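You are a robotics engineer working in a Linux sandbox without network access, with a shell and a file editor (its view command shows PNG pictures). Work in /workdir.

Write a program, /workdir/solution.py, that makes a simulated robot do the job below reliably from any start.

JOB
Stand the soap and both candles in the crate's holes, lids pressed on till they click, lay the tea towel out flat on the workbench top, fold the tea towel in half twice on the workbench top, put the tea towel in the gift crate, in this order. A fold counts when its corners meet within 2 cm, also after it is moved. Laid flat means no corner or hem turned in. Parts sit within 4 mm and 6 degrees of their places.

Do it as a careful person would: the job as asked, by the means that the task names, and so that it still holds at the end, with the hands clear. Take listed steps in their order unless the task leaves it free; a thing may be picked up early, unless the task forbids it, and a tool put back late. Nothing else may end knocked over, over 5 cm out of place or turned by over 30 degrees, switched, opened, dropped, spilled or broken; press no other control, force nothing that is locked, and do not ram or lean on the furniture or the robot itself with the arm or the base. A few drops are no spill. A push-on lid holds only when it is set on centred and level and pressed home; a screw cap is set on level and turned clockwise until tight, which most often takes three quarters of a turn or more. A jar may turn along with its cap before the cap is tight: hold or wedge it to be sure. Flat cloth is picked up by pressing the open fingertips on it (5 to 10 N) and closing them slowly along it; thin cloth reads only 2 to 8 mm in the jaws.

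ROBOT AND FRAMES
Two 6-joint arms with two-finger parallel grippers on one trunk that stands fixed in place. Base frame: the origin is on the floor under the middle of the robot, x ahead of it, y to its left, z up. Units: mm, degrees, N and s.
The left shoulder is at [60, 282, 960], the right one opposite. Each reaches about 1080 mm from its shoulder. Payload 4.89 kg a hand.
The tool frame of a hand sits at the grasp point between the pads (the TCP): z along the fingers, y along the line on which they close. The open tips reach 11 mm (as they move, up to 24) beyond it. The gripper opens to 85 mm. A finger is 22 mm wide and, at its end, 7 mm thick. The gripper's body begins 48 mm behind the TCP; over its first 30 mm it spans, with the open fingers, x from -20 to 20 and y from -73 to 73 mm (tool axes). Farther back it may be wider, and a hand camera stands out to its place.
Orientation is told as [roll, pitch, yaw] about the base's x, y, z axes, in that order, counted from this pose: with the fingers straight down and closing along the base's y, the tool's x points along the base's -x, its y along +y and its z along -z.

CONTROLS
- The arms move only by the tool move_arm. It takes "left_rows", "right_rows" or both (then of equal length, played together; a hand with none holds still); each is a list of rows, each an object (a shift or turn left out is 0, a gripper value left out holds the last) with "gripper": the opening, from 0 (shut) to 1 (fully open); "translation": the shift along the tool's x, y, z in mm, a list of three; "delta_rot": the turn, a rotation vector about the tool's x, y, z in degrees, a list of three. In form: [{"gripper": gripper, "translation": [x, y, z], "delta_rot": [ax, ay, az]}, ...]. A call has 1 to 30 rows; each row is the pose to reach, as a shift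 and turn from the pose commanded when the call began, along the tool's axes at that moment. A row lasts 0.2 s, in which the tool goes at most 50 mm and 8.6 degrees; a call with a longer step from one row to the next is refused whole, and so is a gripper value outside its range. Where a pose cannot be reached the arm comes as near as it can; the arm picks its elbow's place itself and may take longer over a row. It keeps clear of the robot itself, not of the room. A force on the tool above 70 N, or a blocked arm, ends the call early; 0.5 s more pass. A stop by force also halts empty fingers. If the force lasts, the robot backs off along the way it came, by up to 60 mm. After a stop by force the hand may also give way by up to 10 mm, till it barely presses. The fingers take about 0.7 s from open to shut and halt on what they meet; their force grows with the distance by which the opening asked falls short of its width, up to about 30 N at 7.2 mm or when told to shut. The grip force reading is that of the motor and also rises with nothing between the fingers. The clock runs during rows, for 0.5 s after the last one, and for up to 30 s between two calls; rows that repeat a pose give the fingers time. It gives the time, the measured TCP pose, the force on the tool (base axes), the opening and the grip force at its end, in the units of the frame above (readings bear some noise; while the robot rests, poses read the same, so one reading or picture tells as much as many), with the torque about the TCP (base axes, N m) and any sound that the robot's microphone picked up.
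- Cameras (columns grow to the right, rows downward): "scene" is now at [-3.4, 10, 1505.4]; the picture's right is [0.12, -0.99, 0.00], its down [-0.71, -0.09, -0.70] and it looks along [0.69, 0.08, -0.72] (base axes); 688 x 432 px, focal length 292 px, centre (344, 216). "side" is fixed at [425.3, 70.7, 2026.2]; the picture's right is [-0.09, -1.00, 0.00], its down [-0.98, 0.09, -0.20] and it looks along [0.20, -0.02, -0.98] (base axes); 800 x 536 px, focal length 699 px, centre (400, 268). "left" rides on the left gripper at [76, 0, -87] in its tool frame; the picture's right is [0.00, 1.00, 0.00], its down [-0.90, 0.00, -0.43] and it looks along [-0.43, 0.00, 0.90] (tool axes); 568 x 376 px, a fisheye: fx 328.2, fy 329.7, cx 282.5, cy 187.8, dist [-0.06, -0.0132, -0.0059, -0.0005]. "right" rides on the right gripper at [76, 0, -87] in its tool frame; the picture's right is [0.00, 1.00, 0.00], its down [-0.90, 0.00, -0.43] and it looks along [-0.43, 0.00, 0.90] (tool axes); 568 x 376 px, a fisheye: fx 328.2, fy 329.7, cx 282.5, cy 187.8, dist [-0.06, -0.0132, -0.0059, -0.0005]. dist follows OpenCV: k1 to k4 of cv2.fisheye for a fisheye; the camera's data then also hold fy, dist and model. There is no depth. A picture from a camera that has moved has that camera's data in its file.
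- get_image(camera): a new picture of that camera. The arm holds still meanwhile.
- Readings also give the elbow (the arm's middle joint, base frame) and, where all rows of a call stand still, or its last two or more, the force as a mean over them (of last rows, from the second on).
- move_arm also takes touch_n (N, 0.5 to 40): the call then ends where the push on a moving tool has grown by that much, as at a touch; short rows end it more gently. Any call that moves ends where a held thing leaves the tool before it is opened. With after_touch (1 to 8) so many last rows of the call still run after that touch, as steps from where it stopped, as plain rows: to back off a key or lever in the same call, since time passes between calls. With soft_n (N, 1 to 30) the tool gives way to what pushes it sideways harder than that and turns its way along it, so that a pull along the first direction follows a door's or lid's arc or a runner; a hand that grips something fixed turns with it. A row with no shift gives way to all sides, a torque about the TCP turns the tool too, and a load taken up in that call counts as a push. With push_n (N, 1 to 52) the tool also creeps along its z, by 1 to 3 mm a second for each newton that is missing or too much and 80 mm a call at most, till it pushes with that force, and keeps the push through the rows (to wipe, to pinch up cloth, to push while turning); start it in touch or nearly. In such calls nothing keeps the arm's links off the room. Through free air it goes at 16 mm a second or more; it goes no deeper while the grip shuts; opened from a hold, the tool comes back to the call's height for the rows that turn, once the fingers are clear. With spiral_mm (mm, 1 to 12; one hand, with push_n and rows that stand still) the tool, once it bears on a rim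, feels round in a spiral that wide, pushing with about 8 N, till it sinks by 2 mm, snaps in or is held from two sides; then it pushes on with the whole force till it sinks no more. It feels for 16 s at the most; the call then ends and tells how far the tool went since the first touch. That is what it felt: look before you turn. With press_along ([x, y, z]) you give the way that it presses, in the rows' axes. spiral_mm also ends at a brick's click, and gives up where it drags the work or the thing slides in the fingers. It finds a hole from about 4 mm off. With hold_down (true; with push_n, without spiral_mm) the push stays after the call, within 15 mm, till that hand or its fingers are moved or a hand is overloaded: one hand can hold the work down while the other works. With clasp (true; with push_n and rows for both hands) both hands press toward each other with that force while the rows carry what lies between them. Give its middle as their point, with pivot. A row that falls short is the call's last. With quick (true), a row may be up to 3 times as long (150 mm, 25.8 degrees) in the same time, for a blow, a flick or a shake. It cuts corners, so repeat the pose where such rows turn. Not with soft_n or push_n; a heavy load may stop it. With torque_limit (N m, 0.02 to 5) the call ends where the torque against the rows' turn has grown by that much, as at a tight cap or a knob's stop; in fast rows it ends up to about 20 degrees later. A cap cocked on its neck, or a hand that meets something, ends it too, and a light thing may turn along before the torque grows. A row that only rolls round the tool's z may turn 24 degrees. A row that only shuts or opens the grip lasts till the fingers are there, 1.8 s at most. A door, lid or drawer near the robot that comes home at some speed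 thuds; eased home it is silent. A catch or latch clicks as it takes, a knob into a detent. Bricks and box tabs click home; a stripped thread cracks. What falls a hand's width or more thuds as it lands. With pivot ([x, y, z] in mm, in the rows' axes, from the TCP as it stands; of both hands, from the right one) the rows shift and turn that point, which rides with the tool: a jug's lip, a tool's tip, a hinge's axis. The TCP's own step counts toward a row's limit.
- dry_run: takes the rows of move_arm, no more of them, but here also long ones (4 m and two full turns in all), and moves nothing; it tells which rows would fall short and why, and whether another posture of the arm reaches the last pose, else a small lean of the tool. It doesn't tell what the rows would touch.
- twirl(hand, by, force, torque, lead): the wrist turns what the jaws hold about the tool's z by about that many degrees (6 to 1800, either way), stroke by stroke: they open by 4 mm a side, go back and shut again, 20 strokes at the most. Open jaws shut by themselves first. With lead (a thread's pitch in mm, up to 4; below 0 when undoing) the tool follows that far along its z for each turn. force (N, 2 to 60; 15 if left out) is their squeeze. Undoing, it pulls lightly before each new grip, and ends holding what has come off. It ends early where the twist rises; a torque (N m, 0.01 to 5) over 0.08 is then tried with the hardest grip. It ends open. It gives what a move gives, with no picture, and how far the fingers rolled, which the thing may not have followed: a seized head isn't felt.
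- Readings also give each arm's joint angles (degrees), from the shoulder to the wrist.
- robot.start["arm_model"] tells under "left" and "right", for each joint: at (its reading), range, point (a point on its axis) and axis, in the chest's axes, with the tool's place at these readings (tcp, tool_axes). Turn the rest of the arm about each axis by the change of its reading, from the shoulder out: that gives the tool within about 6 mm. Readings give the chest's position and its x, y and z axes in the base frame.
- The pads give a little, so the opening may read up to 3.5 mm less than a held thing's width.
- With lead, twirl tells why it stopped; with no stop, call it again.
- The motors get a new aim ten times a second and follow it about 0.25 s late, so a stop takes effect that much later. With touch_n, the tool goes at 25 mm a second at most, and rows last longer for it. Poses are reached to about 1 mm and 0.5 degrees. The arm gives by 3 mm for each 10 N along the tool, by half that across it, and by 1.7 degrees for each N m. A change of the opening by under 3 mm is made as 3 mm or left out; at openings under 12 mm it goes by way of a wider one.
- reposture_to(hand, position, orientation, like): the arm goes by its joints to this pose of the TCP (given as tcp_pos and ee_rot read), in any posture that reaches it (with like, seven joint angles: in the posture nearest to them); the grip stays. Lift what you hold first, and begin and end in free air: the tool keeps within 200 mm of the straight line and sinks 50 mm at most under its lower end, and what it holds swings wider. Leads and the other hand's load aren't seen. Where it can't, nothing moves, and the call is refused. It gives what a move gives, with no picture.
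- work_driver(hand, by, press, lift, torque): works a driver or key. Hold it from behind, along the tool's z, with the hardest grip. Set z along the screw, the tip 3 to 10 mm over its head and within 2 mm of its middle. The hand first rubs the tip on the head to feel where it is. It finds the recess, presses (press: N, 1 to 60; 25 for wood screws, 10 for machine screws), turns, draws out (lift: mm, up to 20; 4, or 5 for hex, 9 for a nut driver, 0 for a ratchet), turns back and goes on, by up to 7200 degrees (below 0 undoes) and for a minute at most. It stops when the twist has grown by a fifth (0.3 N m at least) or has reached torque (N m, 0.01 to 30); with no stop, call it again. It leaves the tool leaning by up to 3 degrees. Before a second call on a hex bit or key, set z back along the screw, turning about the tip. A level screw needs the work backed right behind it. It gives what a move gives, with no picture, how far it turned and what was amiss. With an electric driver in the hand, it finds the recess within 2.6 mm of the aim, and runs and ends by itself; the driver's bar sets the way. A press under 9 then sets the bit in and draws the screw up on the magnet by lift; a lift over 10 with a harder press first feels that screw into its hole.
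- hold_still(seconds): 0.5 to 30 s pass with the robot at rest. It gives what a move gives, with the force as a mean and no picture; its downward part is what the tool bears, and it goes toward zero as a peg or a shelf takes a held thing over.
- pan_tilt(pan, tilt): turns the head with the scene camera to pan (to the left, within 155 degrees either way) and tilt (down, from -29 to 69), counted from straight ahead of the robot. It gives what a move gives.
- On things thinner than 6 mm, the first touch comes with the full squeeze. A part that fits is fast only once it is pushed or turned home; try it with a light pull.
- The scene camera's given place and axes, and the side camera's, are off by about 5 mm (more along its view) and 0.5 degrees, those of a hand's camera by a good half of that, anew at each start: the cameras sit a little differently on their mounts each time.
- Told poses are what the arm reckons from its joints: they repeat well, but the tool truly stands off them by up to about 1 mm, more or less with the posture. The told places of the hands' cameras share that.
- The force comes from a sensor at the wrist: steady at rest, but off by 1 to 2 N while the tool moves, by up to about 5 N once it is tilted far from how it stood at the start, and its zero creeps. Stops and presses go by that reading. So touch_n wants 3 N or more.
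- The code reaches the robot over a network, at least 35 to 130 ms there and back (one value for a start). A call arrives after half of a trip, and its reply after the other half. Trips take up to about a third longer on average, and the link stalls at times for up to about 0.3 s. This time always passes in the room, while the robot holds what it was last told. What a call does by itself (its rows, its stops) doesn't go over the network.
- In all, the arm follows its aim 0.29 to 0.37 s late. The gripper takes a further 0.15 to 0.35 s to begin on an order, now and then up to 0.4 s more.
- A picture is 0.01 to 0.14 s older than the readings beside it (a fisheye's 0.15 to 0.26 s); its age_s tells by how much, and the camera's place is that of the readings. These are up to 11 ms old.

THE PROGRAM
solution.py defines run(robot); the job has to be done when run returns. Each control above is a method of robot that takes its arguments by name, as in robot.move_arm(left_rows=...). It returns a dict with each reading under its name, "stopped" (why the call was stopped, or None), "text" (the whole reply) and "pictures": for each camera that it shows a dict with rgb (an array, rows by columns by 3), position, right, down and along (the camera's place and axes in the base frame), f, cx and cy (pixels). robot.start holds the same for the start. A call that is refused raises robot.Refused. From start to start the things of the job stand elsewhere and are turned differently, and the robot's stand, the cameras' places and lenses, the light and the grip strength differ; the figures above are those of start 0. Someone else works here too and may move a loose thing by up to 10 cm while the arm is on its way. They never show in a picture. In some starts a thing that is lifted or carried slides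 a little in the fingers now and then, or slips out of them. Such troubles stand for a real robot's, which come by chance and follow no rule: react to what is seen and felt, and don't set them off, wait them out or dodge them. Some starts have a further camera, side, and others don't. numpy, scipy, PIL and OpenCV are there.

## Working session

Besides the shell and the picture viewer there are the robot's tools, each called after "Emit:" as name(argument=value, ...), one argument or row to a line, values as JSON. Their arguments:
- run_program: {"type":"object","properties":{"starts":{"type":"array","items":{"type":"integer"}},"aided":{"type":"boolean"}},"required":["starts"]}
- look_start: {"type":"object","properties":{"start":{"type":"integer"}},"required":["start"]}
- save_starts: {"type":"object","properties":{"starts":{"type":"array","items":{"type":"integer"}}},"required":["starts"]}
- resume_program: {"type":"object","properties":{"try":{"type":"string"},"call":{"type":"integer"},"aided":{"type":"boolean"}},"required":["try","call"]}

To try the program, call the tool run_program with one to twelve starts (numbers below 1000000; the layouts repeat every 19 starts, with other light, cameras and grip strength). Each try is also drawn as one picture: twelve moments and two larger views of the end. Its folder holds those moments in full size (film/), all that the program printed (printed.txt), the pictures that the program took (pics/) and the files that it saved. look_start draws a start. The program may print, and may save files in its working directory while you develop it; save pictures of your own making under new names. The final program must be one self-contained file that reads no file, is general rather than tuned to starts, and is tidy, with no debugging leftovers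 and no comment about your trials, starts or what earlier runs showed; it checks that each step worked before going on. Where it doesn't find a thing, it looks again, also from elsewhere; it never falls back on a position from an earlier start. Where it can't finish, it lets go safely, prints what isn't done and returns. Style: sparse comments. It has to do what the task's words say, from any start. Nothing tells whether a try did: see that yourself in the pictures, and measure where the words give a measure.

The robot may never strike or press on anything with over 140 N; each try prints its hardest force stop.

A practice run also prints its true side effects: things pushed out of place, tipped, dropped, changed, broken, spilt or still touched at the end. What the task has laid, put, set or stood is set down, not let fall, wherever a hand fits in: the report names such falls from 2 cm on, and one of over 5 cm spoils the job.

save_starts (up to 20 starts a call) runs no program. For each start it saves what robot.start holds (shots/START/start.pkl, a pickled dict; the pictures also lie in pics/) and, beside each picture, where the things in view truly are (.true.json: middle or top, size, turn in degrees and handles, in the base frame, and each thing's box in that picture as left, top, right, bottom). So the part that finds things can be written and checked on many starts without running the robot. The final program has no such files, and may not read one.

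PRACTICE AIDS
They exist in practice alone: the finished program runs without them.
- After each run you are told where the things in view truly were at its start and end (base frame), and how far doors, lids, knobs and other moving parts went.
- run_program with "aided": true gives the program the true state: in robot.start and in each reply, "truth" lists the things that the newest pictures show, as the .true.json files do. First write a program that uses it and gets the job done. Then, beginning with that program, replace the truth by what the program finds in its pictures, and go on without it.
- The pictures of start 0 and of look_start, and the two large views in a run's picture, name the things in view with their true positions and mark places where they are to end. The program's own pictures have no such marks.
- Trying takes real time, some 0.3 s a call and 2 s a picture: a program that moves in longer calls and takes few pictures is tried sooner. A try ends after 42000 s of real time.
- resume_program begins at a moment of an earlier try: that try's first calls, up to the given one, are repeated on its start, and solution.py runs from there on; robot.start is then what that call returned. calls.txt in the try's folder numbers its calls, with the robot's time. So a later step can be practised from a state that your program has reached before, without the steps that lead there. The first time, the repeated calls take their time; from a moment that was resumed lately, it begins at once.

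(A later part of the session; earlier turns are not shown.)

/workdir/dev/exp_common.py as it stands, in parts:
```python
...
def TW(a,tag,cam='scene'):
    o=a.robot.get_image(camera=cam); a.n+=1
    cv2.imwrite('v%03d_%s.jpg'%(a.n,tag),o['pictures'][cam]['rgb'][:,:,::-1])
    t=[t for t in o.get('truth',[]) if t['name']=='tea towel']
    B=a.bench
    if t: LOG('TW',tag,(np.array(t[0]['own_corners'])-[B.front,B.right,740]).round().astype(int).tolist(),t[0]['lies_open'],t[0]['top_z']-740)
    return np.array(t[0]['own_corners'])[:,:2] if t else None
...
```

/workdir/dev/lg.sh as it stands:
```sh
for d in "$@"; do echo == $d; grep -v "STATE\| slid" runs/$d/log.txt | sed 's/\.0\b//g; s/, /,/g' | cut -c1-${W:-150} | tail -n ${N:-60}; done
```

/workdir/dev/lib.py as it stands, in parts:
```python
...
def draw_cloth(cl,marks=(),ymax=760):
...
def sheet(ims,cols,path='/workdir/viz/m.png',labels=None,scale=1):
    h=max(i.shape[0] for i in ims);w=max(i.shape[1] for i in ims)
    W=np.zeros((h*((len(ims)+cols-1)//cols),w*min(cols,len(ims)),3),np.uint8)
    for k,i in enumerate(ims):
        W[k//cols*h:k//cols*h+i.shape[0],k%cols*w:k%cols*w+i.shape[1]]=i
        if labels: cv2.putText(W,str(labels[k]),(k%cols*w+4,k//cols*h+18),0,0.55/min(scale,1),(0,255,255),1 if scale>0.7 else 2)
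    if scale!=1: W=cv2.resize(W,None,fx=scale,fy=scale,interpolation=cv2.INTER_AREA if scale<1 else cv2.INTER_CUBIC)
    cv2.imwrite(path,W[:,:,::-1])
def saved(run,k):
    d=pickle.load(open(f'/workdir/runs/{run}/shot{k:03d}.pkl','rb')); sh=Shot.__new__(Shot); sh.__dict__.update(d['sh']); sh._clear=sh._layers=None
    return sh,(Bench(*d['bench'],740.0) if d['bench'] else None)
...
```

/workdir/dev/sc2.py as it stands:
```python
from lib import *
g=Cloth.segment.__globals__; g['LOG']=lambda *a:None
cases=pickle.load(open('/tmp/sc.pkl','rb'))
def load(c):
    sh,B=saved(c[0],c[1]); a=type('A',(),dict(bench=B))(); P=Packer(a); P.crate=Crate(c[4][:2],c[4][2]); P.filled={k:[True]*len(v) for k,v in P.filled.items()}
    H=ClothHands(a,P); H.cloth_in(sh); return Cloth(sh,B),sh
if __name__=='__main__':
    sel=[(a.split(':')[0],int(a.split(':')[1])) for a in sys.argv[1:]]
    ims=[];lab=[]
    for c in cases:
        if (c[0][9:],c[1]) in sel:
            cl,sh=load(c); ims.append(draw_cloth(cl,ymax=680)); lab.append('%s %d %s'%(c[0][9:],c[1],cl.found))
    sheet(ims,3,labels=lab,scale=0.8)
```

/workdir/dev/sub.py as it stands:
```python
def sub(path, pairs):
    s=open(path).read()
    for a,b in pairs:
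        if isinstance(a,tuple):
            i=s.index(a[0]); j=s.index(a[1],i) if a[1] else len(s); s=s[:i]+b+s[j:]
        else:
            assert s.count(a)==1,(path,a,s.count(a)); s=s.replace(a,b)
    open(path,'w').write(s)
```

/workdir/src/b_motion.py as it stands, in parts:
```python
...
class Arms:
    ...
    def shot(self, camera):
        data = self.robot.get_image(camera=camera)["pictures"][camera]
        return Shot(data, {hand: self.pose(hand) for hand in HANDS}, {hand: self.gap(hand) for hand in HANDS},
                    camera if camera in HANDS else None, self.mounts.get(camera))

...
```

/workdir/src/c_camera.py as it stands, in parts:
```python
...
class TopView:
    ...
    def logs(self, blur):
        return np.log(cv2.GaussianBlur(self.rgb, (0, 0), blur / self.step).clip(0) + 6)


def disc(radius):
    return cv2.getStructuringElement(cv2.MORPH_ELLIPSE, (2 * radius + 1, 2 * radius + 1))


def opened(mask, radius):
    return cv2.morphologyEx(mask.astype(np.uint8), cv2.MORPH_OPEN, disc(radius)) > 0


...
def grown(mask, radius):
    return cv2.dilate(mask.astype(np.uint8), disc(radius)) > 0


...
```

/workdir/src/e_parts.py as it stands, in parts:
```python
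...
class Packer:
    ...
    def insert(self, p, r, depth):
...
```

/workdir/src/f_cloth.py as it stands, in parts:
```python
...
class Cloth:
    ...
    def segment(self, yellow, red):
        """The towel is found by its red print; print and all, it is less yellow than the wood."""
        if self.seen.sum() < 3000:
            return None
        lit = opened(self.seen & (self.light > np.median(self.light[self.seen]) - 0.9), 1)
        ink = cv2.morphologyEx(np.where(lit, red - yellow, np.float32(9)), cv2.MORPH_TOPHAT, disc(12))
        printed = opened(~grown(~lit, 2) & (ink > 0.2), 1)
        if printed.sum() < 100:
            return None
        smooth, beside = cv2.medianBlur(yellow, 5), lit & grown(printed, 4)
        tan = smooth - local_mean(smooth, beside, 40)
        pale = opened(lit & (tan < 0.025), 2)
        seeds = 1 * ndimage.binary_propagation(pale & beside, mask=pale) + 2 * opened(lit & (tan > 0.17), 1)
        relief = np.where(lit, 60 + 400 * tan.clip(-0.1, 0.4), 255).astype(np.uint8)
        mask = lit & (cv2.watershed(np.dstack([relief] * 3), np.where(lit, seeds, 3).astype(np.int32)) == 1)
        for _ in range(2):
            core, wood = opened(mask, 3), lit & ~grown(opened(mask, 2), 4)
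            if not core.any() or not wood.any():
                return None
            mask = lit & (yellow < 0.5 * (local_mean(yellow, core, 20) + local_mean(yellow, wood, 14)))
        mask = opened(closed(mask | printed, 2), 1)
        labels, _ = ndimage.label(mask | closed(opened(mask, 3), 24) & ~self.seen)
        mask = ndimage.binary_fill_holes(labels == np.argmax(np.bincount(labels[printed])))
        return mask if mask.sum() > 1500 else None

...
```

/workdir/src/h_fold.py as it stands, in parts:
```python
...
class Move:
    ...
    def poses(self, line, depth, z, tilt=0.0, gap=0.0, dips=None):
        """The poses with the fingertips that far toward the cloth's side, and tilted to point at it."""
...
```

View /workdir/viz/m.png

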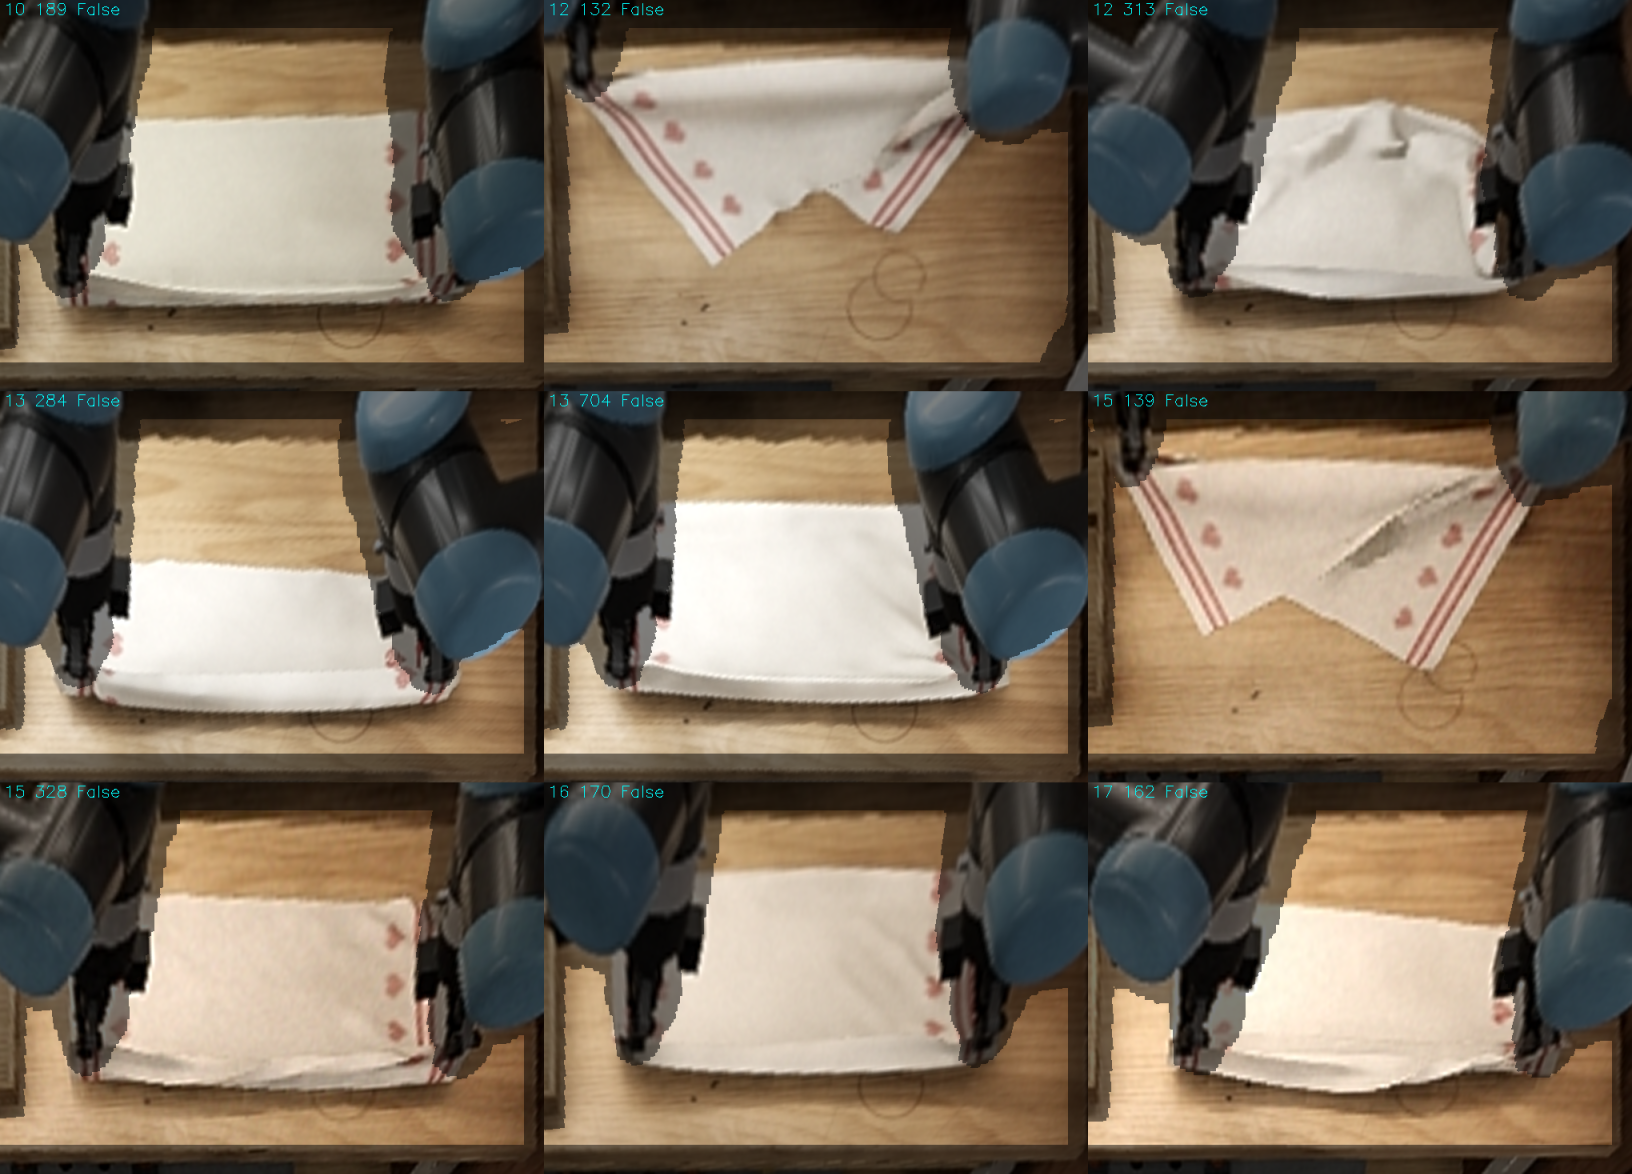

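```bash
cd /workdir/dev; cat > sc3.py <<'E'
from sc2 import *
sel=[(a.split(':')[0],int(a.split(':')[1])) for a in sys.argv[1:]]
ims=[]
for c in cases:
    if (c[0][9:],c[1]) in sel:
        cl,sh=load(c); logs=cl.view.logs(0.9); r,g_,b=np.moveaxis(logs,-1,0); yellow,red=g_-b,r-g_
        lit = opened(cl.seen & (cl.light > np.median(cl.light[cl.seen]) - 0.9), 1)
        ink = cv2.morphologyEx(np.where(lit, red - yellow, np.float32(9)), cv2.MORPH_TOPHAT, disc(12))
        printed = opened(~grown(~lit, 2) & (ink > 0.2), 1)
        print(c[0],c[1],printed.sum(),np.percentile(ink[~grown(~lit,2)],[50,90,99,99.9]).round(2),np.percentile(yellow[lit],[5,20,35,50,65,80,95]).round(2))
        im=np.dstack([(ink*lit*1000).clip(0,255),(yellow*lit*400).clip(0,255),printed*255]).astype(np.uint8)[:,:680][::-1,::-1]; ims.append(im)
sheet(ims,3,scale=0.6)
E
python3 sc3.py 10:189 12:313 12:132 13:704 15:328 16:170 17:162 15:139 13:284
```

```text
032_start10 189 60 [0.01 0.03 0.06 0.17] [0.07 0.08 0.1  0.13 0.29 0.35 0.4 ]
032_start12 132 42 [0.01 0.03 0.1  0.17] [0.05 0.07 0.15 0.25 0.3  0.33 0.4 ]
032_start12 313 32 [0.01 0.03 0.05 0.16] [0.04 0.05 0.07 0.17 0.27 0.33 0.37]
032_start13 284 20 [0.01 0.02 0.05 0.14] [0.02 0.04 0.06 0.2  0.26 0.31 0.37]
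032_start13 704 5 [0.01 0.02 0.04 0.12] [0.02 0.03 0.04 0.09 0.22 0.3  0.37]
032_start15 139 21 [0.02 0.05 0.12 0.18] [0.1  0.12 0.18 0.31 0.35 0.4  0.47]
032_start15 328 40 [0.02 0.04 0.09 0.17] [0.1  0.11 0.13 0.23 0.32 0.39 0.44]
032_start16 170 0 [0.01 0.02 0.05 0.15] [0.08 0.09 0.1  0.23 0.31 0.37 0.42]
032_start17 162 40 [0.01 0.03 0.06 0.14] [0.09 0.1  0.11 0.24 0.33 0.38 0.42]
```

```bash
cd /workdir/dev; python3 - <<'E'
from sub import sub
sub('../src/f_cloth.py',[
(('        """The towel is found by its red print','        tan = smooth'),'''        """The towel is less yellow than the wood. The hands' cameras know it by its red print, the head's by its size."""
        if self.seen.sum() < 3000:
            return None
        lit = opened(self.seen & (self.light > np.median(self.light[self.seen]) - 0.9), 1)
        smooth = cv2.medianBlur(yellow, 5)
        ink = cv2.morphologyEx(np.where(lit, red - yellow, np.float32(9)), cv2.MORPH_TOPHAT, disc(12))
        printed = opened(~grown(~lit, 2) & (ink > 0.2), 1)
        if self.view.shot.hand is None:
            printed |= opened(lit & (smooth < np.percentile(smooth[lit], 8)), 4)
        if printed.sum() < 100:
            return None
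        beside = lit & grown(printed, 4)
''')])
E
cat > sc4.py <<'E'
from sc2 import *
ims=[];lab=[]
kind=sys.argv[1]; first=int(sys.argv[2]); n=int(sys.argv[3])
for c in [c for c in cases if c[2]==kind][first::n]:
    cl,sh=load(c); im=draw_cloth(cl,ymax=680)
    if cl.found: im[(cl.mask&~cv2.erode(cl.mask.astype(np.uint8),disc(2)).astype(bool))[:,:680][::-1,::-1]]=(0,200,0)
    ims.append(im[20:]); lab.append('%s %d %s'%(c[0][9:],c[1],'' if cl.found else 'NONE'))
print(len(ims),[l for l in lab if 'NONE' in l])
sheet(ims,7,labels=lab,scale=0.36)
E
python3 sc4.py midlay 0 2
```

```text
42 []
```

View /workdir/viz/m.png

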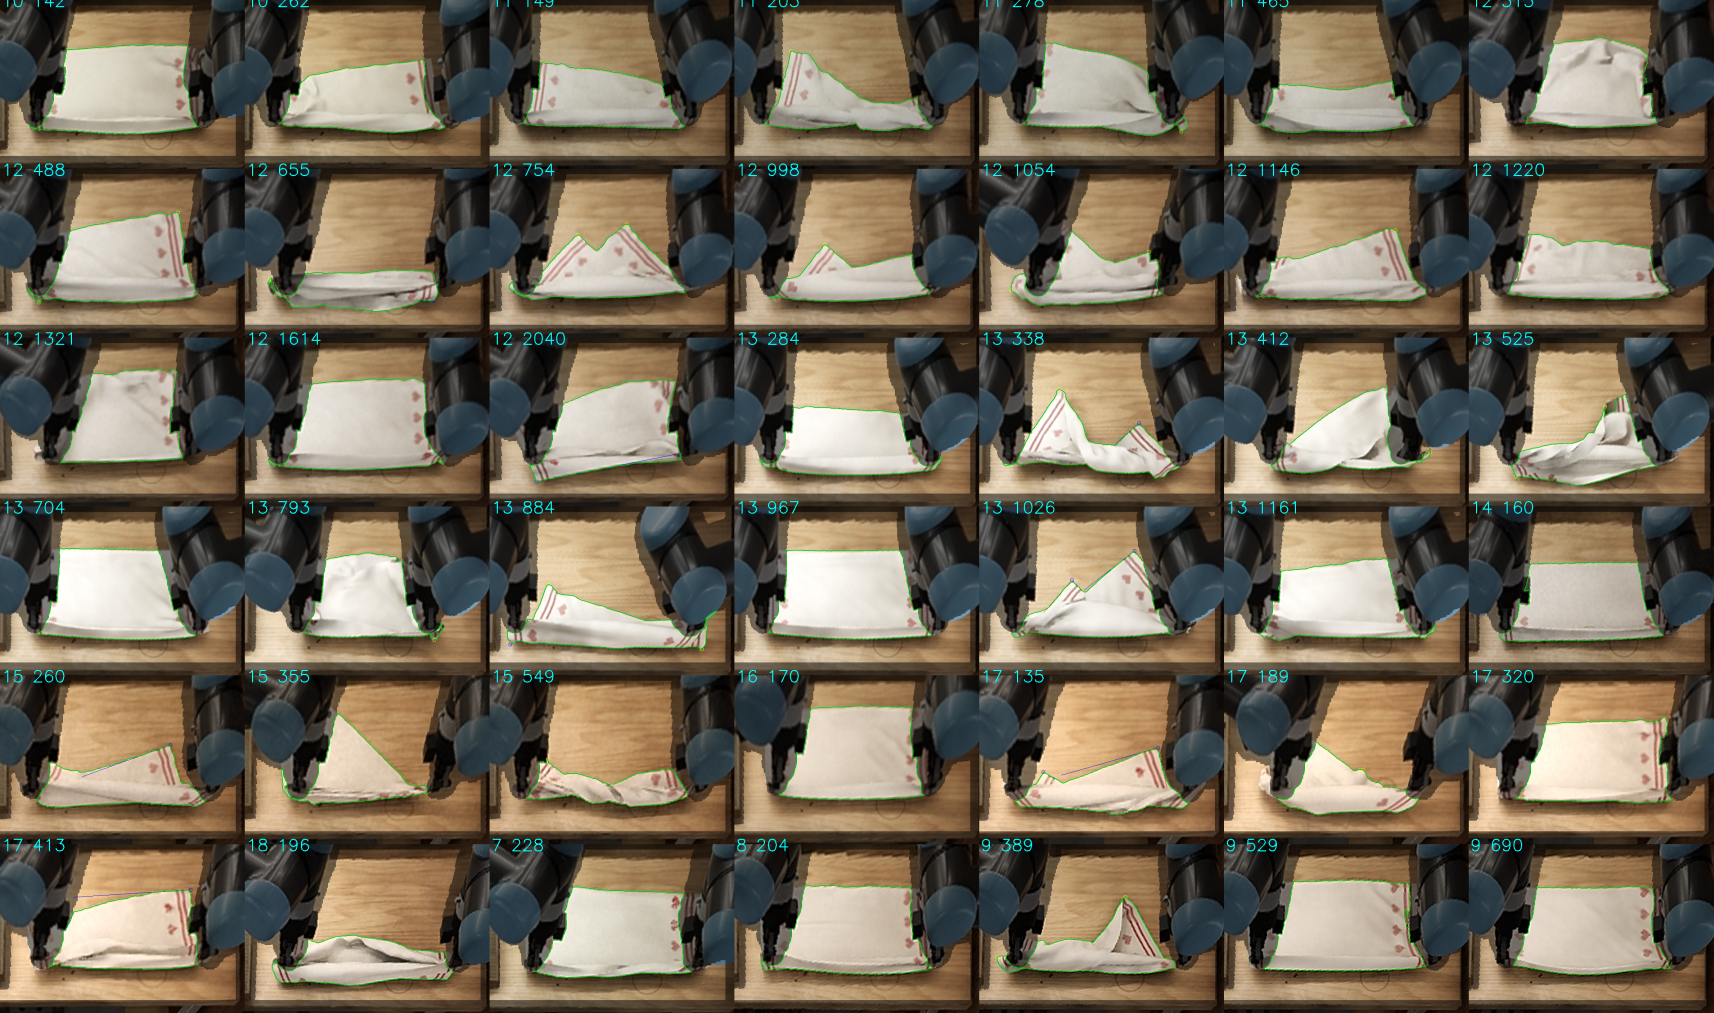

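```bash
cd /workdir/dev; python3 sc4.py laid 0 2; cd ..; for s in 7 8 9 10 11 12 13 14 15 16 17 18; do echo "s$s: $(grep -h "span\|open \|apex\|TROUBLE\|frame\|line \| end " runs/032_start$s/log.txt | awk '{ if($3=="span") printf "S%d ",$4; else if($3=="open") printf "O%s ",($4=="None"?"?":substr($5,1,4)); else if($3=="apex") printf "A%s ",substr($4,1,1); else if($3=="TROUBLE") printf "T(%s) ",$NF; else if($3=="frame") printf "F "; else if($3=="end") printf "| H "; else printf "L " }' | sed -E 's/(S[0-9]+ )+(S[0-9]+ )/\2/g' | cut -c1-900)"; done
```

```text
47 []
s7: T(out) T(in) T(out) F | H S540 Al S431 O0.96 F L F L F L 
s8: F | H S445 O0.88 Ar S512 Al S446 O0.99 F L F L F L 
s9: T(out) T(missed) T(missed) T(missed) T(missed) T(missed) T(missed) T(missed) T(missed) T(missed) T(missed) T(missed) T(missed) T(missed) T(missed) T(missed) T(missed) T(missed) T(missed) T(missed) T(missed) T(was) F | H S459 O0.71 Ar S449 O0.37 Al S557 T(edge) F | H S506 Al S397 O0.97 F S468 O0.98 F T(out) F | H | H S541 Al S429 O1.0) F S467 O0.99 F S472 O0.99 F L F L F L T(short) T(found) 
s10: F | H S543 Ar S445 O0.98 F S464 O? Ar S471 T(out) F | H S480 O0.81 Ar S505 Al S455 O0.98 F L F L F L 
s11: F F | H S460 O0.74 Al S484 O0.74 Al S472 O? T(edge) F | H S476 O0.11 Al S403 O0.95 F S463 O0.98 F L F L F F | H S441 O0.37 Ar S469 O0.94 T(found) T(found) T(found) 
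s12: F | H S531 T(seen) F | H S562 T(seen) F | H T(out) F | H S527 T(seen) F | H S557 Ar S397 O? Al S534 T(edge) F | H S503 Al S400 O? Al S507 T(edge) F | H S526 Ar S438 O0.99 F | H | H S546 Ar S414 O? Ar S532 T(edge) F | H | H S424 O? T(seen) F | H S561 Ar S377 O? Al S457 O? T(edge) T(one) F F | H | H S562 Al S434 O? Al S434 T(out) F | H | H S516 T(seen) F | H S454 O? Al S360 O? Al S350 O? T(edge) F | H | H S449 O0.79 Ar S487 O0.6) Ar S397 O? T(edge) F | H S477 O? Ar S359 O? T(seen) F | H S560 Al S379 O? Ar S524 T(edge) F | H | H S533 T(seen) F | H S502 Ar T(one) F | H | H S529 Al S477 O1.0) F S465 O1.0) F L F L F F | H | H | H T(caught) F | H S535 T(seen) F | H S498 T(seen) F | H S557 T(seen) F | H S491 T(seen) F | H S543 T(seen) F | H S490 O? Ar S419 O0.98 T(found) T(found) 
s13: F | H S533 T(seen) F | H S553 Ar S408 O0.29 Al S504 T(edge) F | H | H S433 O? Al S487 O? Al S459 O0.35 T(edge) F | H S427 O0.01 Ar S381 O0.68 Al S335 T(edge) F | H S501 Ar S455 O0.76 Ar S412 O0.3) T(edge) F | H S522 Ar S430 O0.8) Ar S535 T(edge) F | H | H S533 Al S437 O? Al S441 O0.59 T(edge) F | H S544 Ar S353 O? Al S431 O? T(edge) F | H | H S481 O0.14 Ar S463 O0.99 F S464 O? Ar S480 O0.52 Al S446 O0.6) T(edge) F | H S451 O0.59 Al S495 T(seen) F | H S543 Ar S444 O0.97 T(flat) F T(was) F T(was) F S465 O0.98 F L F L F L 
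s14: F | H S536 Ar S446 O0.97 F L F L F L 
s15: F | H S486 O0.27 T(seen) F | H S545 T(out) F | H S523 T(seen) F | H S476 O? T(seen) F | H S525 Al S441 O? Al S369 O? T(edge) F | H | H S523 Al S440 O? Ar S544 T(edge) F | H S494 Al S505 Al S478 O0.09 T(edge) F | H S496 Ar S439 O0.99 F L F L F L 
s16: F | H | H S503 Ar S408 O? Ar S539 T(edge) F | H S538 Al S447 O0.99 F L F L F L 
s17: F | H S466 O0.25 Al S411 O? Al S363 O? T(edge) F | H S419 O? Ar S537 T(seen) F | H S536 Ar S445 O? Al S441 O0.52 T(edge) F | H S533 Ar S441 O0.98 F | H S498 Al S445 O1.0) F L F L F L 
s18: F T(out) L F | H | H | H S450 O0.11 Ar T(out) F | H | H S534 Al S442 O0.99 F L F L F L 
```

View /workdir/viz/m.png

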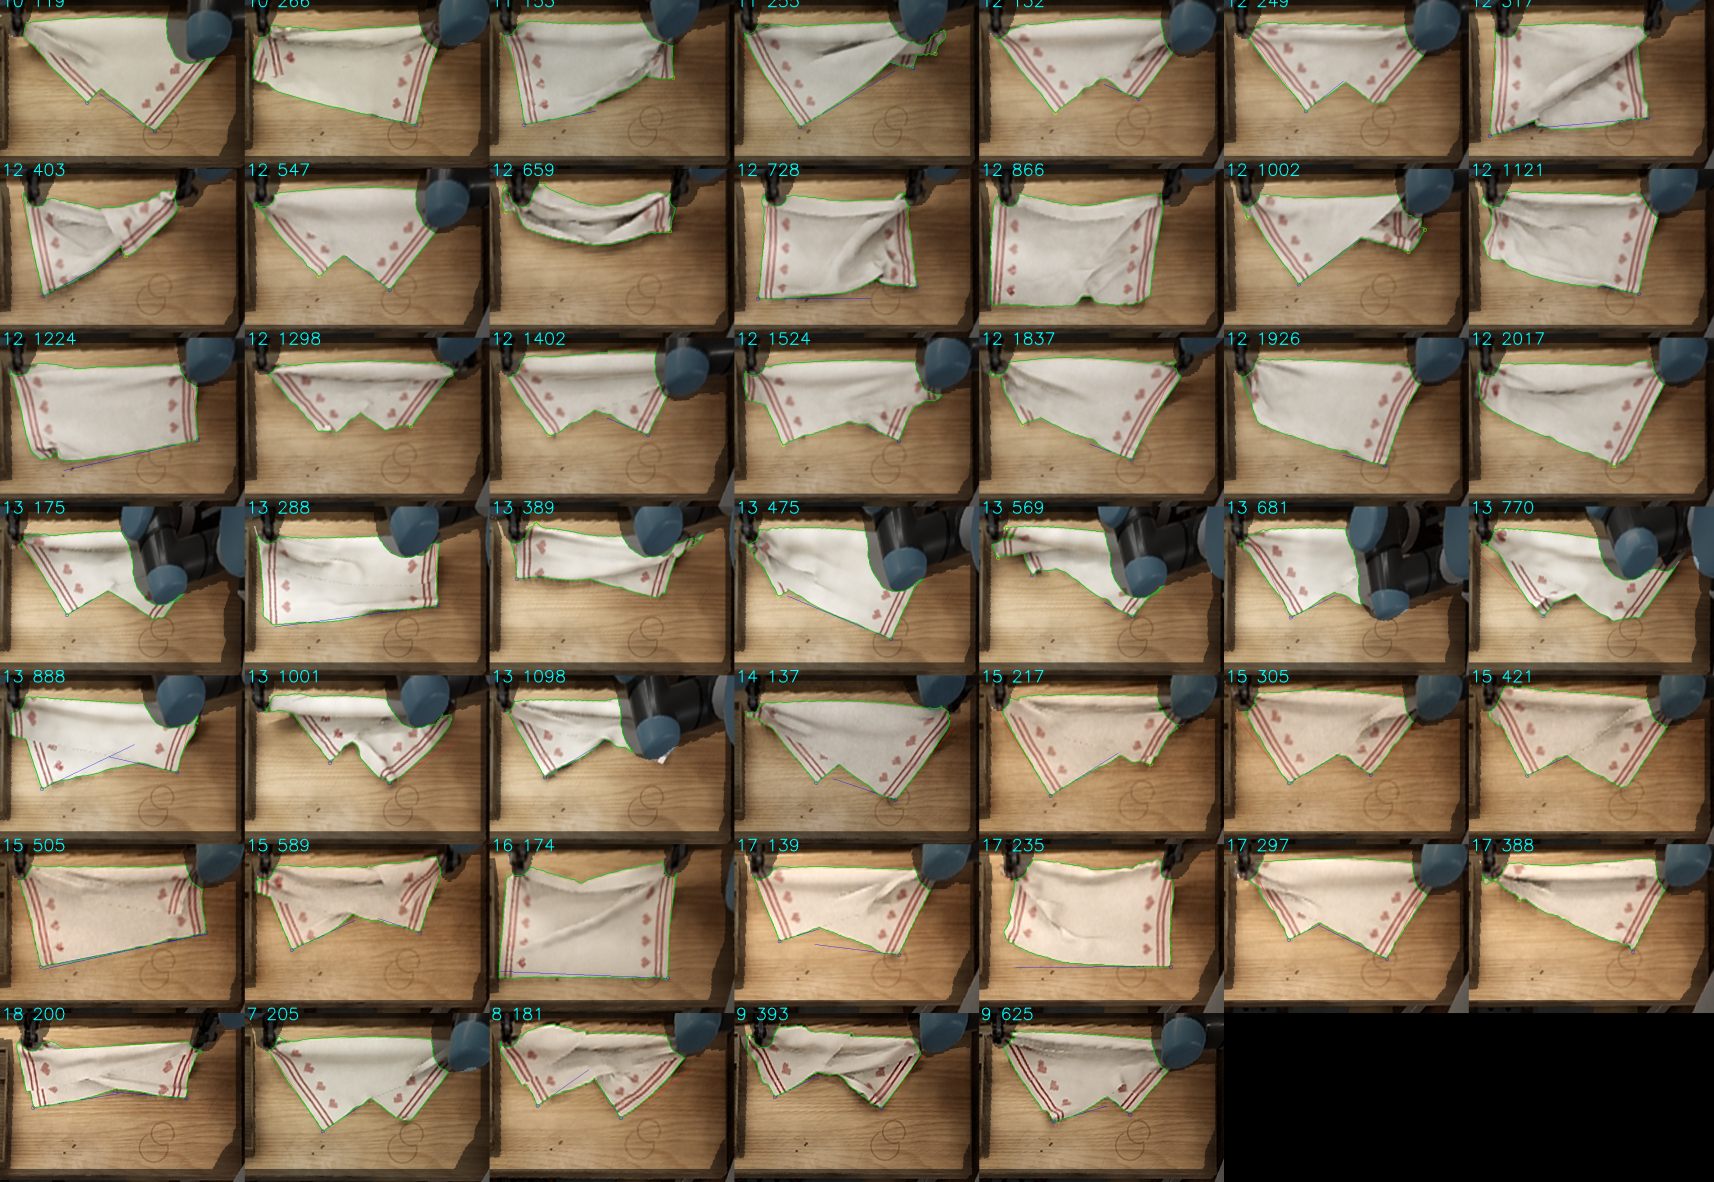

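```bash
cd /workdir; N=14 W=190 bash dev/lg.sh 032_start11 032_start12; N=8 W=220 bash dev/lg.sh 032_start9; for s in 7 9 18; do echo == $s; head -24 runs/032_start$s/log.txt | cut -c1-130; done
```

```text
== 032_start11
1084 c466 TW midlay [[218,136,1],[85,566,14],[187,558,1],[139,90,1]] 0.4 65
1084 c466 open (35767,0.37)
1094 c470 TW laid [[148,182,8],[292,596,33],[192,594,5],[250,122,1]] 0.4 75
1104 c476 apex right [153.4,-182.7]
1108 c478 take right [151.7,175.8] True False [1.3,2.2]
1114 c480 pinched right 42 0 10 2.5
1125 c483 span 469.5 True [[2,-3,0],[-0,3,-1]] [5.6,2.5]
1130 c486 span 469.9 True [[2,-2,0],[0,3,-0]] [5.6,2.5]
1140 c490 TW before [[352,98,312],[356,568,281],[340,632,181],[366,178,62]] 0.1 336
1147 c493 TW midlay [[83,98,31],[80,566,7],[206,634,4],[315,194,4]] 0.6 67
1147 c493 open (39793,0.94)
1172 c505 TROUBLE the towel was not found
1192 c517 TROUBLE the towel was not found
1213 c529 TROUBLE the towel was not found
== 032_start12
5040 c2011 TW before [[342,618,265],[350,207,97],[352,72,324],[360,523,202]] 0.2 339
5047 c2014 TW midlay [[108,624,1],[252,210,13],[94,73,45],[180,522,9]] 0.5 67
5047 c2014 open None
5057 c2018 TW laid [[278,639,1],[94,240,1],[312,104,54],[220,556,5]] 0.5 75
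5069 c2024 apex right [81,-107.2]
5072 c2026 take right [83,253.4] False False [-1,-0.4]
5082 c2028 pinched right 55 0 0 5.1
5092 c2031 span 420.3 True [[0,-1,-1],[-0,4,0]] [3.7,2.4]
5098 c2034 span 419.2 True [[1,-1,-1],[1,4,0]] [3.7,2.4]
5107 c2038 TW before [[306,527,271],[342,115,320],[354,150,63],[360,574,190]] 0.2 341
5114 c2041 TW midlay [[26,526,19],[80,115,46],[274,147,1],[178,588,4]] 0.6 69
5114 c2041 open (34046,0.98)
5140 c2053 TROUBLE the towel was not found
5160 c2065 TROUBLE the towel was not found
== 032_start9
1888 c832 TW pinch [[232,205,12],[234,209,1],[254,221,1],[218,209,1]] 0.2 36
1888 c832 pinched {'left': 7.5,'right': 6.9} [[31,-1,8],[31,-0,10]]
1899 c835 TW hung [[264,672,98],[242,678,95],[242,688,74],[238,673,104]] 0.1 233
1899 c835 [7.2,6.3]
1906 c837 TW down [[144,704,34],[196,702,62],[208,724,68],[188,702,31]] 0.2 69
1912 c839 SHORT [[0,-0,-14],[-0,-1,-15]] ,-42.3] right_elbow: [244.1,-174.1,1254] left joints allow a turn about the tool's z of: [60,-280] right joints allow a turn about the tool's z of: [210,-130] chest position: [0.1
1912 c839 TROUBLE the arm fell short
1932 c851 TROUBLE the towel was not found
== 7
35 c16 survey [0, 0, 0] 5
45 c21 TROUBLE the soap slipped out
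49 c24 survey [0, 0, 0] 5
61 c30 aim soap 81 [0.4, 0.0] -0.0
64 c31 touch 4.2
66 c32 press 4.1
69 c33 soft 4.1
86 c34 spiral 3.8
89 c35 TROUBLE the soap did not go in
97 c40 survey [0, 0, 0] 5
107 c45 TROUBLE the soap slipped out
112 c48 survey [1, 0, 0] 5
115 c50 survey [1, 0, 0] 5
122 c52 survey [1, 0, 0] 5
126 c54 survey [1, 0, 0] 5
131 c56 survey [1, 0, 0] 5
140 c59 survey [1, 0, 0] 5
153 c65 aim candle 163 [0.3, 1.5] -0.5
157 c66 touch 0.4
163 c70 survey [1, 0, 0] 5
166 c72 survey [1, 0, 0] 5
173 c74 survey [1, 0, 0] 5
177 c76 survey [1, 0, 0] 5
182 c78 survey [1, 0, 0] 5
== 9
33 c16 survey [0, 0, 0] 3
42 c21 TROUBLE the soap slipped out
46 c24 survey [0, 0, 0] 3
55 c29 TROUBLE the soap was missed
59 c32 survey [1, 0, 0] 3
62 c34 survey [1, 0, 0] 5
69 c36 survey [1, 0, 0] 5
73 c38 survey [1, 0, 0] 5
78 c40 survey [0, 0, 0] 5
89 c45 TROUBLE the soap was missed
93 c48 survey [1, 0, 0] 3
97 c50 survey [1, 0, 0] 5
103 c52 survey [1, 0, 0] 5
107 c54 survey [1, 0, 0] 5
112 c56 survey [0, 0, 0] 5
124 c61 TROUBLE the soap was missed
128 c64 survey [1, 0, 0] 3
131 c66 survey [1, 0, 0] 5
138 c68 survey [1, 0, 0] 5
142 c70 survey [0, 0, 0] 5
151 c75 TROUBLE the soap was missed
155 c78 survey [1, 0, 0] 3
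159 c80 survey [1, 0, 0] 5
165 c82 survey [1, 0, 0] 5
== 18
33 c16 survey [0, 0, 0] 3
44 c22 aim soap 80 [-0.2, 0.5] -0.2
47 c23 touch 0.1
53 c27 survey [0, 0, 0] 3
64 c33 aim candle 65 [0.3, 0.1] -0.0
67 c34 touch 0.2
73 c38 survey [0, 0, 0] 3
83 c44 aim candle 38 [2.2, -0.0] -0.6
87 c45 touch 0.5
93 c49 survey [0, 0, 0] 3
104 c55 aim lid 76 [0.2, -0.0] 0.0
107 c56 touch 0.8
116 c61 lid 26 -0.1 snap
120 c64 survey [0, 0, 0] 3
132 c70 aim lid 48 [1.2, 0.7] -0.3
135 c71 touch 1.4
143 c76 lid 26 -0.1 snap
147 c79 survey [0, 0, 0] 4
151 c81 survey [0, 0, 0] 5
160 c88 room 967.5 43.6 -94.0
163 c90 slide [0.2, 43.7] -94.0
182 c95 slid [-1.0, -3.6, 3.6] 6.0
190 c99 slide [-1.9, 5.6] 2.0
190 c99 STATE {'bench': (417.0, -528.5), 'crate': [584.9, 258.9, -92.0], 'mounts': {'left': [-0.41, 2.77, 1.08, 0.04, -0.06, -0.01
```

```bash
cd /workdir/dev; ls ../runs/032_start11 | grep -E "49[0-9]|50[0-9]" | tr '\n' ' '; ls ../runs/032_start12 | grep -E "20[34][0-9]"| tr '\n' ' '; sed -n '492,498p' ../runs/032_start11/calls.txt | cut -c1-200; cat raw.py; cat > /tmp/m.py <<'E'
import sys; sys.path.insert(0,'/workdir/dev')
from lib import *
ims=[]
for run,ks in (('032_start11',['v490_before','v493_midlay',499,502]),('032_start12',['v2038_before','v2041_midlay',2047,2050])):
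    for k in ks:
        try: ims.append(cv2.imread(f'/workdir/runs/{run}/{k}.jpg')[:,:,::-1] if isinstance(k,str) else saved(run,k)[0].rgb)
        except Exception as e: print(e)
sheet(ims,4,scale=0.6)
E
python3 /tmp/m.py
```

```text
shot492.pkl shot499.pkl shot502.pkl shot505.pkl shot508.pkl v490_before.jpg v493_midlay.jpg shot2040.pkl shot2047.pkl v2038_before.jpg v2041_midlay.jpg 492 1146.8 s get_image
493 1147.1 s get_image
494 1150.2 s move_arm
495 1152.7 s move_arm
496 1154.4 s move_arm
497 1157.5 s move_arm
498 1161.6 s move_arm
from lib import *
# raw.py cols scale run:k,k -> the raw shots at or just before call k
ims=[];L=[]
for a in sys.argv[3:]:
    run,ks=a.split(':')
    have=sorted(int(f[-7:-4]) for f in glob.glob(f'/workdir/runs/{run}/shot*.pkl'))
    for k in ks.split(','):
        j=max(h for h in have if h<=int(k)); ims.append(saved(run,j)[0].rgb); L.append(run[4:]+' %d'%j)
sheet(ims,int(sys.argv[1]),labels=L,scale=float(sys.argv[2]))
```

View /workdir/viz/m.png

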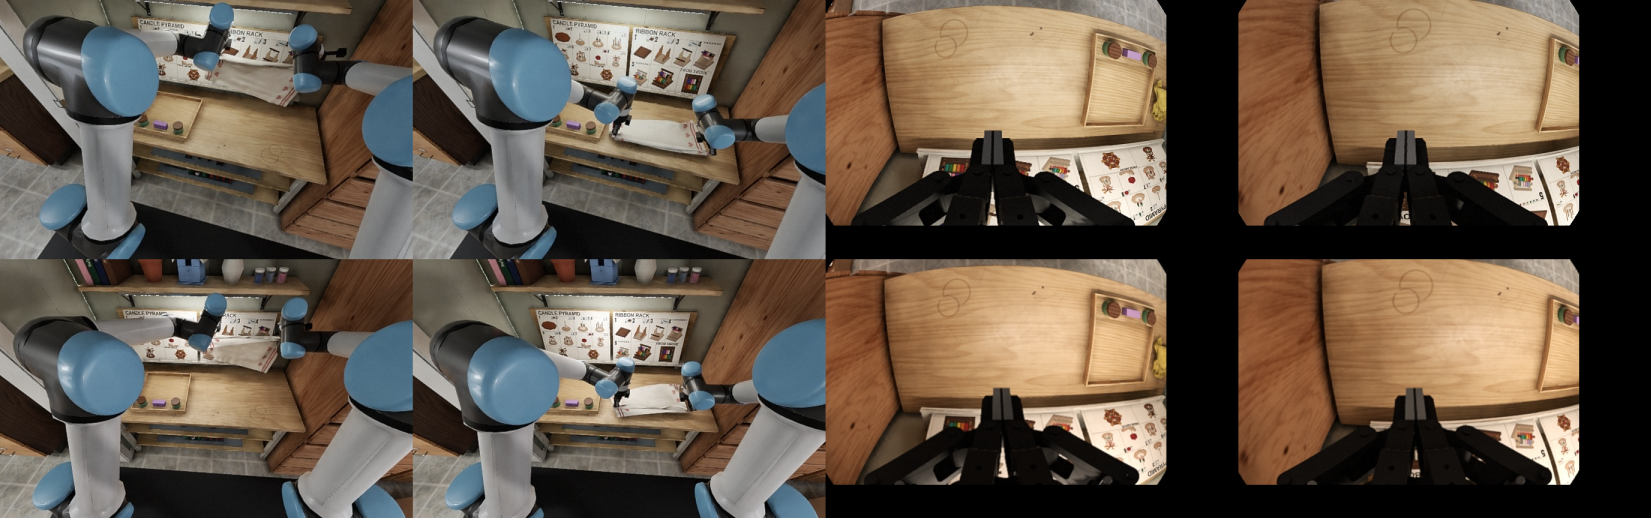

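```bash
cd /workdir/dev; cat > sc5.py <<'E'
from sc2 import *
import re
out=[]
for c in [c for c in cases if c[2]=='midlay']:
    cl,sh=load(c); B=saved(c[0],c[1])[1]
    L=open(f'/workdir/runs/{c[0]}/log.txt').read()
    T=np.array(eval(re.search(r' c%d TW midlay (.*\]\])'%(c[1]+1),L).group(1)))
    span=float(re.findall(r'span (\S+)',L[:L.index(' c%d TW midlay'%(c[1]+1))])[-1])
    y=(sh.poses['left'][0][1]+sh.poses['right'][0][1])/2
    rim=cl.outline[cl.real&(cl.outline[:,0]>B.front+135)&(abs(cl.outline[:,1]-y)<span/2-60)]
    far=rim[:,0]-B.front if len(rim) else np.zeros(1)
    out.append((round(np.percentile(far,3)),round(far.max()),c[0][9:],c[1],round(span),c[3],sorted(T[:,0].tolist()),len(rim)))
for o in sorted(out)[30:]: print(*o)
E
python3 sc5.py
```

```text
172 322 13 704 438 0.7 [67, 70, 284, 315] 290
174 214 11 465 442 0.4 [85, 139, 187, 218] 346
174 300 18 295 442 0.7 [65, 84, 289, 289] 309
175 282 13 820 431 0.4 [78, 124, 279, 282] 454
176 274 10 262 481 0.5 [73, 172, 196, 274] 406
176 290 9 360 460 0.5 [50, 90, 178, 268] 465
177 271 12 2013 490 0.5 [94, 108, 180, 252] 454
177 309 10 314 456 0.7 [71, 72, 296, 298] 374
178 310 13 793 354 0.5 [70, 78, 250, 309] 268
178 315 10 142 446 0.7 [67, 69, 280, 295] 394
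179 264 12 1054 350 0.4 [68, 128, 136, 286] 217
179 318 10 189 464 0.8 [74, 77, 306, 306] 387
181 315 11 344 463 0.8 [87, 93, 286, 314] 351
183 335 12 313 397 0.6 [84, 94, 250, 284] 253
183 352 12 1321 380 0.7 [76, 80, 250, 326] 208
184 316 12 488 438 0.6 [64, 66, 206, 312] 310
184 321 11 492 470 0.6 [80, 83, 206, 315] 370
184 343 12 724 377 0.7 [68, 78, 254, 312] 199
185 322 12 2040 419 0.6 [26, 80, 178, 274] 298
186 265 11 149 461 0.5 [90, 147, 179, 255] 378
186 282 12 1117 450 0.5 [62, 118, 132, 272] 342
186 331 12 570 415 0.7 [56, 66, 276, 282] 264
187 327 12 1614 465 0.8 [82, 90, 296, 302] 333
187 380 12 1247 360 0.5 [92, 150, 216, 364] 328
188 301 12 1549 478 0.7 [58, 72, 270, 282] 358
189 273 12 1146 488 0.4 [78, 130, 170, 260] 452
189 335 12 862 434 0.8 [66, 72, 298, 314] 282
190 259 12 1220 477 0.5 [90, 148, 200, 254] 371
191 323 9 482 397 0.7 [76, 82, 284, 294] 259
192 293 11 176 484 0.5 [67, 157, 158, 292] 418
192 316 9 652 430 0.7 [80, 84, 264, 284] 294
193 340 9 529 469 0.8 [70, 80, 296, 314] 349
194 289 9 737 472 0.7 [80, 98, 278, 282] 358
194 322 9 690 467 0.8 [76, 86, 282, 284] 352
199 320 15 328 441 0.8 [74, 92, 294, 304] 342
199 334 15 444 440 0.7 [74, 94, 274, 310] 332
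200 313 15 614 439 0.6 [50, 82, 234, 300] 341
207 281 8 155 445 0.5 [60, 92, 220, 282] 338
209 325 8 204 447 0.8 [64, 76, 290, 306] 318
214 282 13 498 455 0.5 [63, 70, 191, 288] 335
221 226 13 1071 452 0.5 [68, 106, 200, 210] 329
222 315 16 253 448 0.7 [76, 83, 249, 307] 360
222 355 16 170 408 0.8 [66, 82, 298, 311] 297
234 284 12 1027 360 0.5 [68, 80, 98, 272] 205
250 320 11 278 403 0.6 [43, 67, 168, 270] 290
253 309 17 413 441 0.6 [72, 82, 184, 298] 290
259 294 13 1161 445 0.6 [47, 66, 204, 293] 308
260 270 17 231 419 0.5 [80, 98, 212, 268] 255
281 311 13 911 464 0.7 [75, 78, 268, 318] 318
284 308 17 162 412 0.7 [72, 100, 256, 294] 230
304 313 13 1243 465 0.7 [78, 81, 298, 300] 319
304 316 17 320 446 0.7 [68, 80, 280, 296] 273
313 323 17 491 446 0.7 [76, 78, 294, 294] 270
315 318 13 967 464 0.8 [68, 70, 307, 316] 315
```

```bash
cd /workdir/dev; python3 - <<'E'
from sub import sub
sub('sc5.py',[(("    rim=cl.outline","for o in"),'''    def cov(a,b): 
        w=cl.seen&(cl.view.x>B.front+a)&(cl.view.x<B.front+b)&(abs(cl.view.y-y)<span/2-30); return round(float(cl.mask[w].mean()),2),int(w.sum())
    out.append((cov(260,290),cov(160,270)[0],c[0][9:],c[1],round(span),c[3],sorted(T[:,0].tolist())))
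'''),("[30:]","[38:]")])
E
python3 sc5.py
```

```text
(0.26, 8693) 0.6 13 1026 446 0.5 [61, 83, 233, 316]
(0.28, 8780) 0.53 17 347 441 0.5 [66, 164, 178, 314]
(0.28, 8923) 0.62 13 311 488 0.5 [73, 87, 180, 312]
(0.34, 6876) 0.62 15 355 369 0.5 [90, 150, 152, 378]
(0.34, 7316) 0.68 13 412 382 0.4 [85, 99, 105, 269]
(0.35, 8516) 0.59 13 731 441 0.4 [67, 149, 178, 324]
(0.54, 9802) 0.94 11 492 470 0.6 [80, 83, 206, 315]
(0.6, 8740) 0.97 13 1161 445 0.6 [47, 66, 204, 293]
(0.74, 8776) 0.98 17 413 441 0.6 [72, 82, 184, 298]
(0.77, 8296) 0.95 11 278 403 0.6 [43, 67, 168, 270]
(0.77, 8780) 0.97 14 160 447 0.7 [65, 66, 286, 289]
(0.79, 6447) 0.93 12 1247 360 0.5 [92, 150, 216, 364]
(0.85, 8506) 0.98 12 2040 419 0.6 [26, 80, 178, 274]
(0.88, 9108) 1.0 12 488 438 0.6 [64, 66, 206, 312]
(0.9, 9954) 0.99 9 737 472 0.7 [80, 98, 278, 282]
(0.91, 9271) 0.99 15 614 439 0.6 [50, 82, 234, 300]
(0.91, 9779) 0.99 16 253 448 0.7 [76, 83, 249, 307]
(0.94, 9540) 0.99 13 911 464 0.7 [75, 78, 268, 318]
(0.95, 7758) 1.0 17 162 412 0.7 [72, 100, 256, 294]
(0.96, 9939) 1.0 12 1549 478 0.7 [58, 72, 270, 282]
(0.99, 8564) 0.99 18 295 442 0.7 [65, 84, 289, 289]
(1.0, 6247) 0.97 13 793 354 0.5 [70, 78, 250, 309]
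(1.0, 6972) 0.99 12 724 377 0.7 [68, 78, 254, 312]
(1.0, 7018) 0.99 12 1321 380 0.7 [76, 80, 250, 326]
(1.0, 7706) 0.98 9 482 397 0.7 [76, 82, 284, 294]
(1.0, 7786) 0.99 12 313 397 0.6 [84, 94, 250, 284]
(1.0, 8231) 0.99 12 570 415 0.7 [56, 66, 276, 282]
(1.0, 8374) 0.96 7 228 432 0.8 [75, 91, 288, 329]
(1.0, 8388) 0.98 13 704 438 0.7 [67, 70, 284, 315]
(1.0, 8403) 0.99 16 170 408 0.8 [66, 82, 298, 311]
(1.0, 8765) 1.0 9 652 430 0.7 [80, 84, 264, 284]
(1.0, 8827) 0.99 8 204 447 0.8 [64, 76, 290, 306]
(1.0, 8937) 1.0 12 862 434 0.8 [66, 72, 298, 314]
(1.0, 8947) 1.0 17 320 446 0.7 [68, 80, 280, 296]
(1.0, 9039) 1.0 17 491 446 0.7 [76, 78, 294, 294]
(1.0, 9275) 0.99 15 444 440 0.7 [74, 94, 274, 310]
(1.0, 9344) 0.99 15 328 441 0.8 [74, 92, 294, 304]
(1.0, 9428) 0.97 10 142 446 0.7 [67, 69, 280, 295]
(1.0, 9463) 1.0 12 1614 465 0.8 [82, 90, 296, 302]
(1.0, 9488) 0.98 10 189 464 0.8 [74, 77, 306, 306]
(1.0, 9498) 0.98 11 344 463 0.8 [87, 93, 286, 314]
(1.0, 9511) 0.98 13 967 464 0.8 [68, 70, 307, 316]
(1.0, 9556) 0.98 13 1243 465 0.7 [78, 81, 298, 300]
(1.0, 9656) 0.99 9 690 467 0.8 [76, 86, 282, 284]
(1.0, 9772) 0.98 9 529 469 0.8 [70, 80, 296, 314]
(1.0, 9849) 0.98 10 314 456 0.7 [71, 72, 296, 298]
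```

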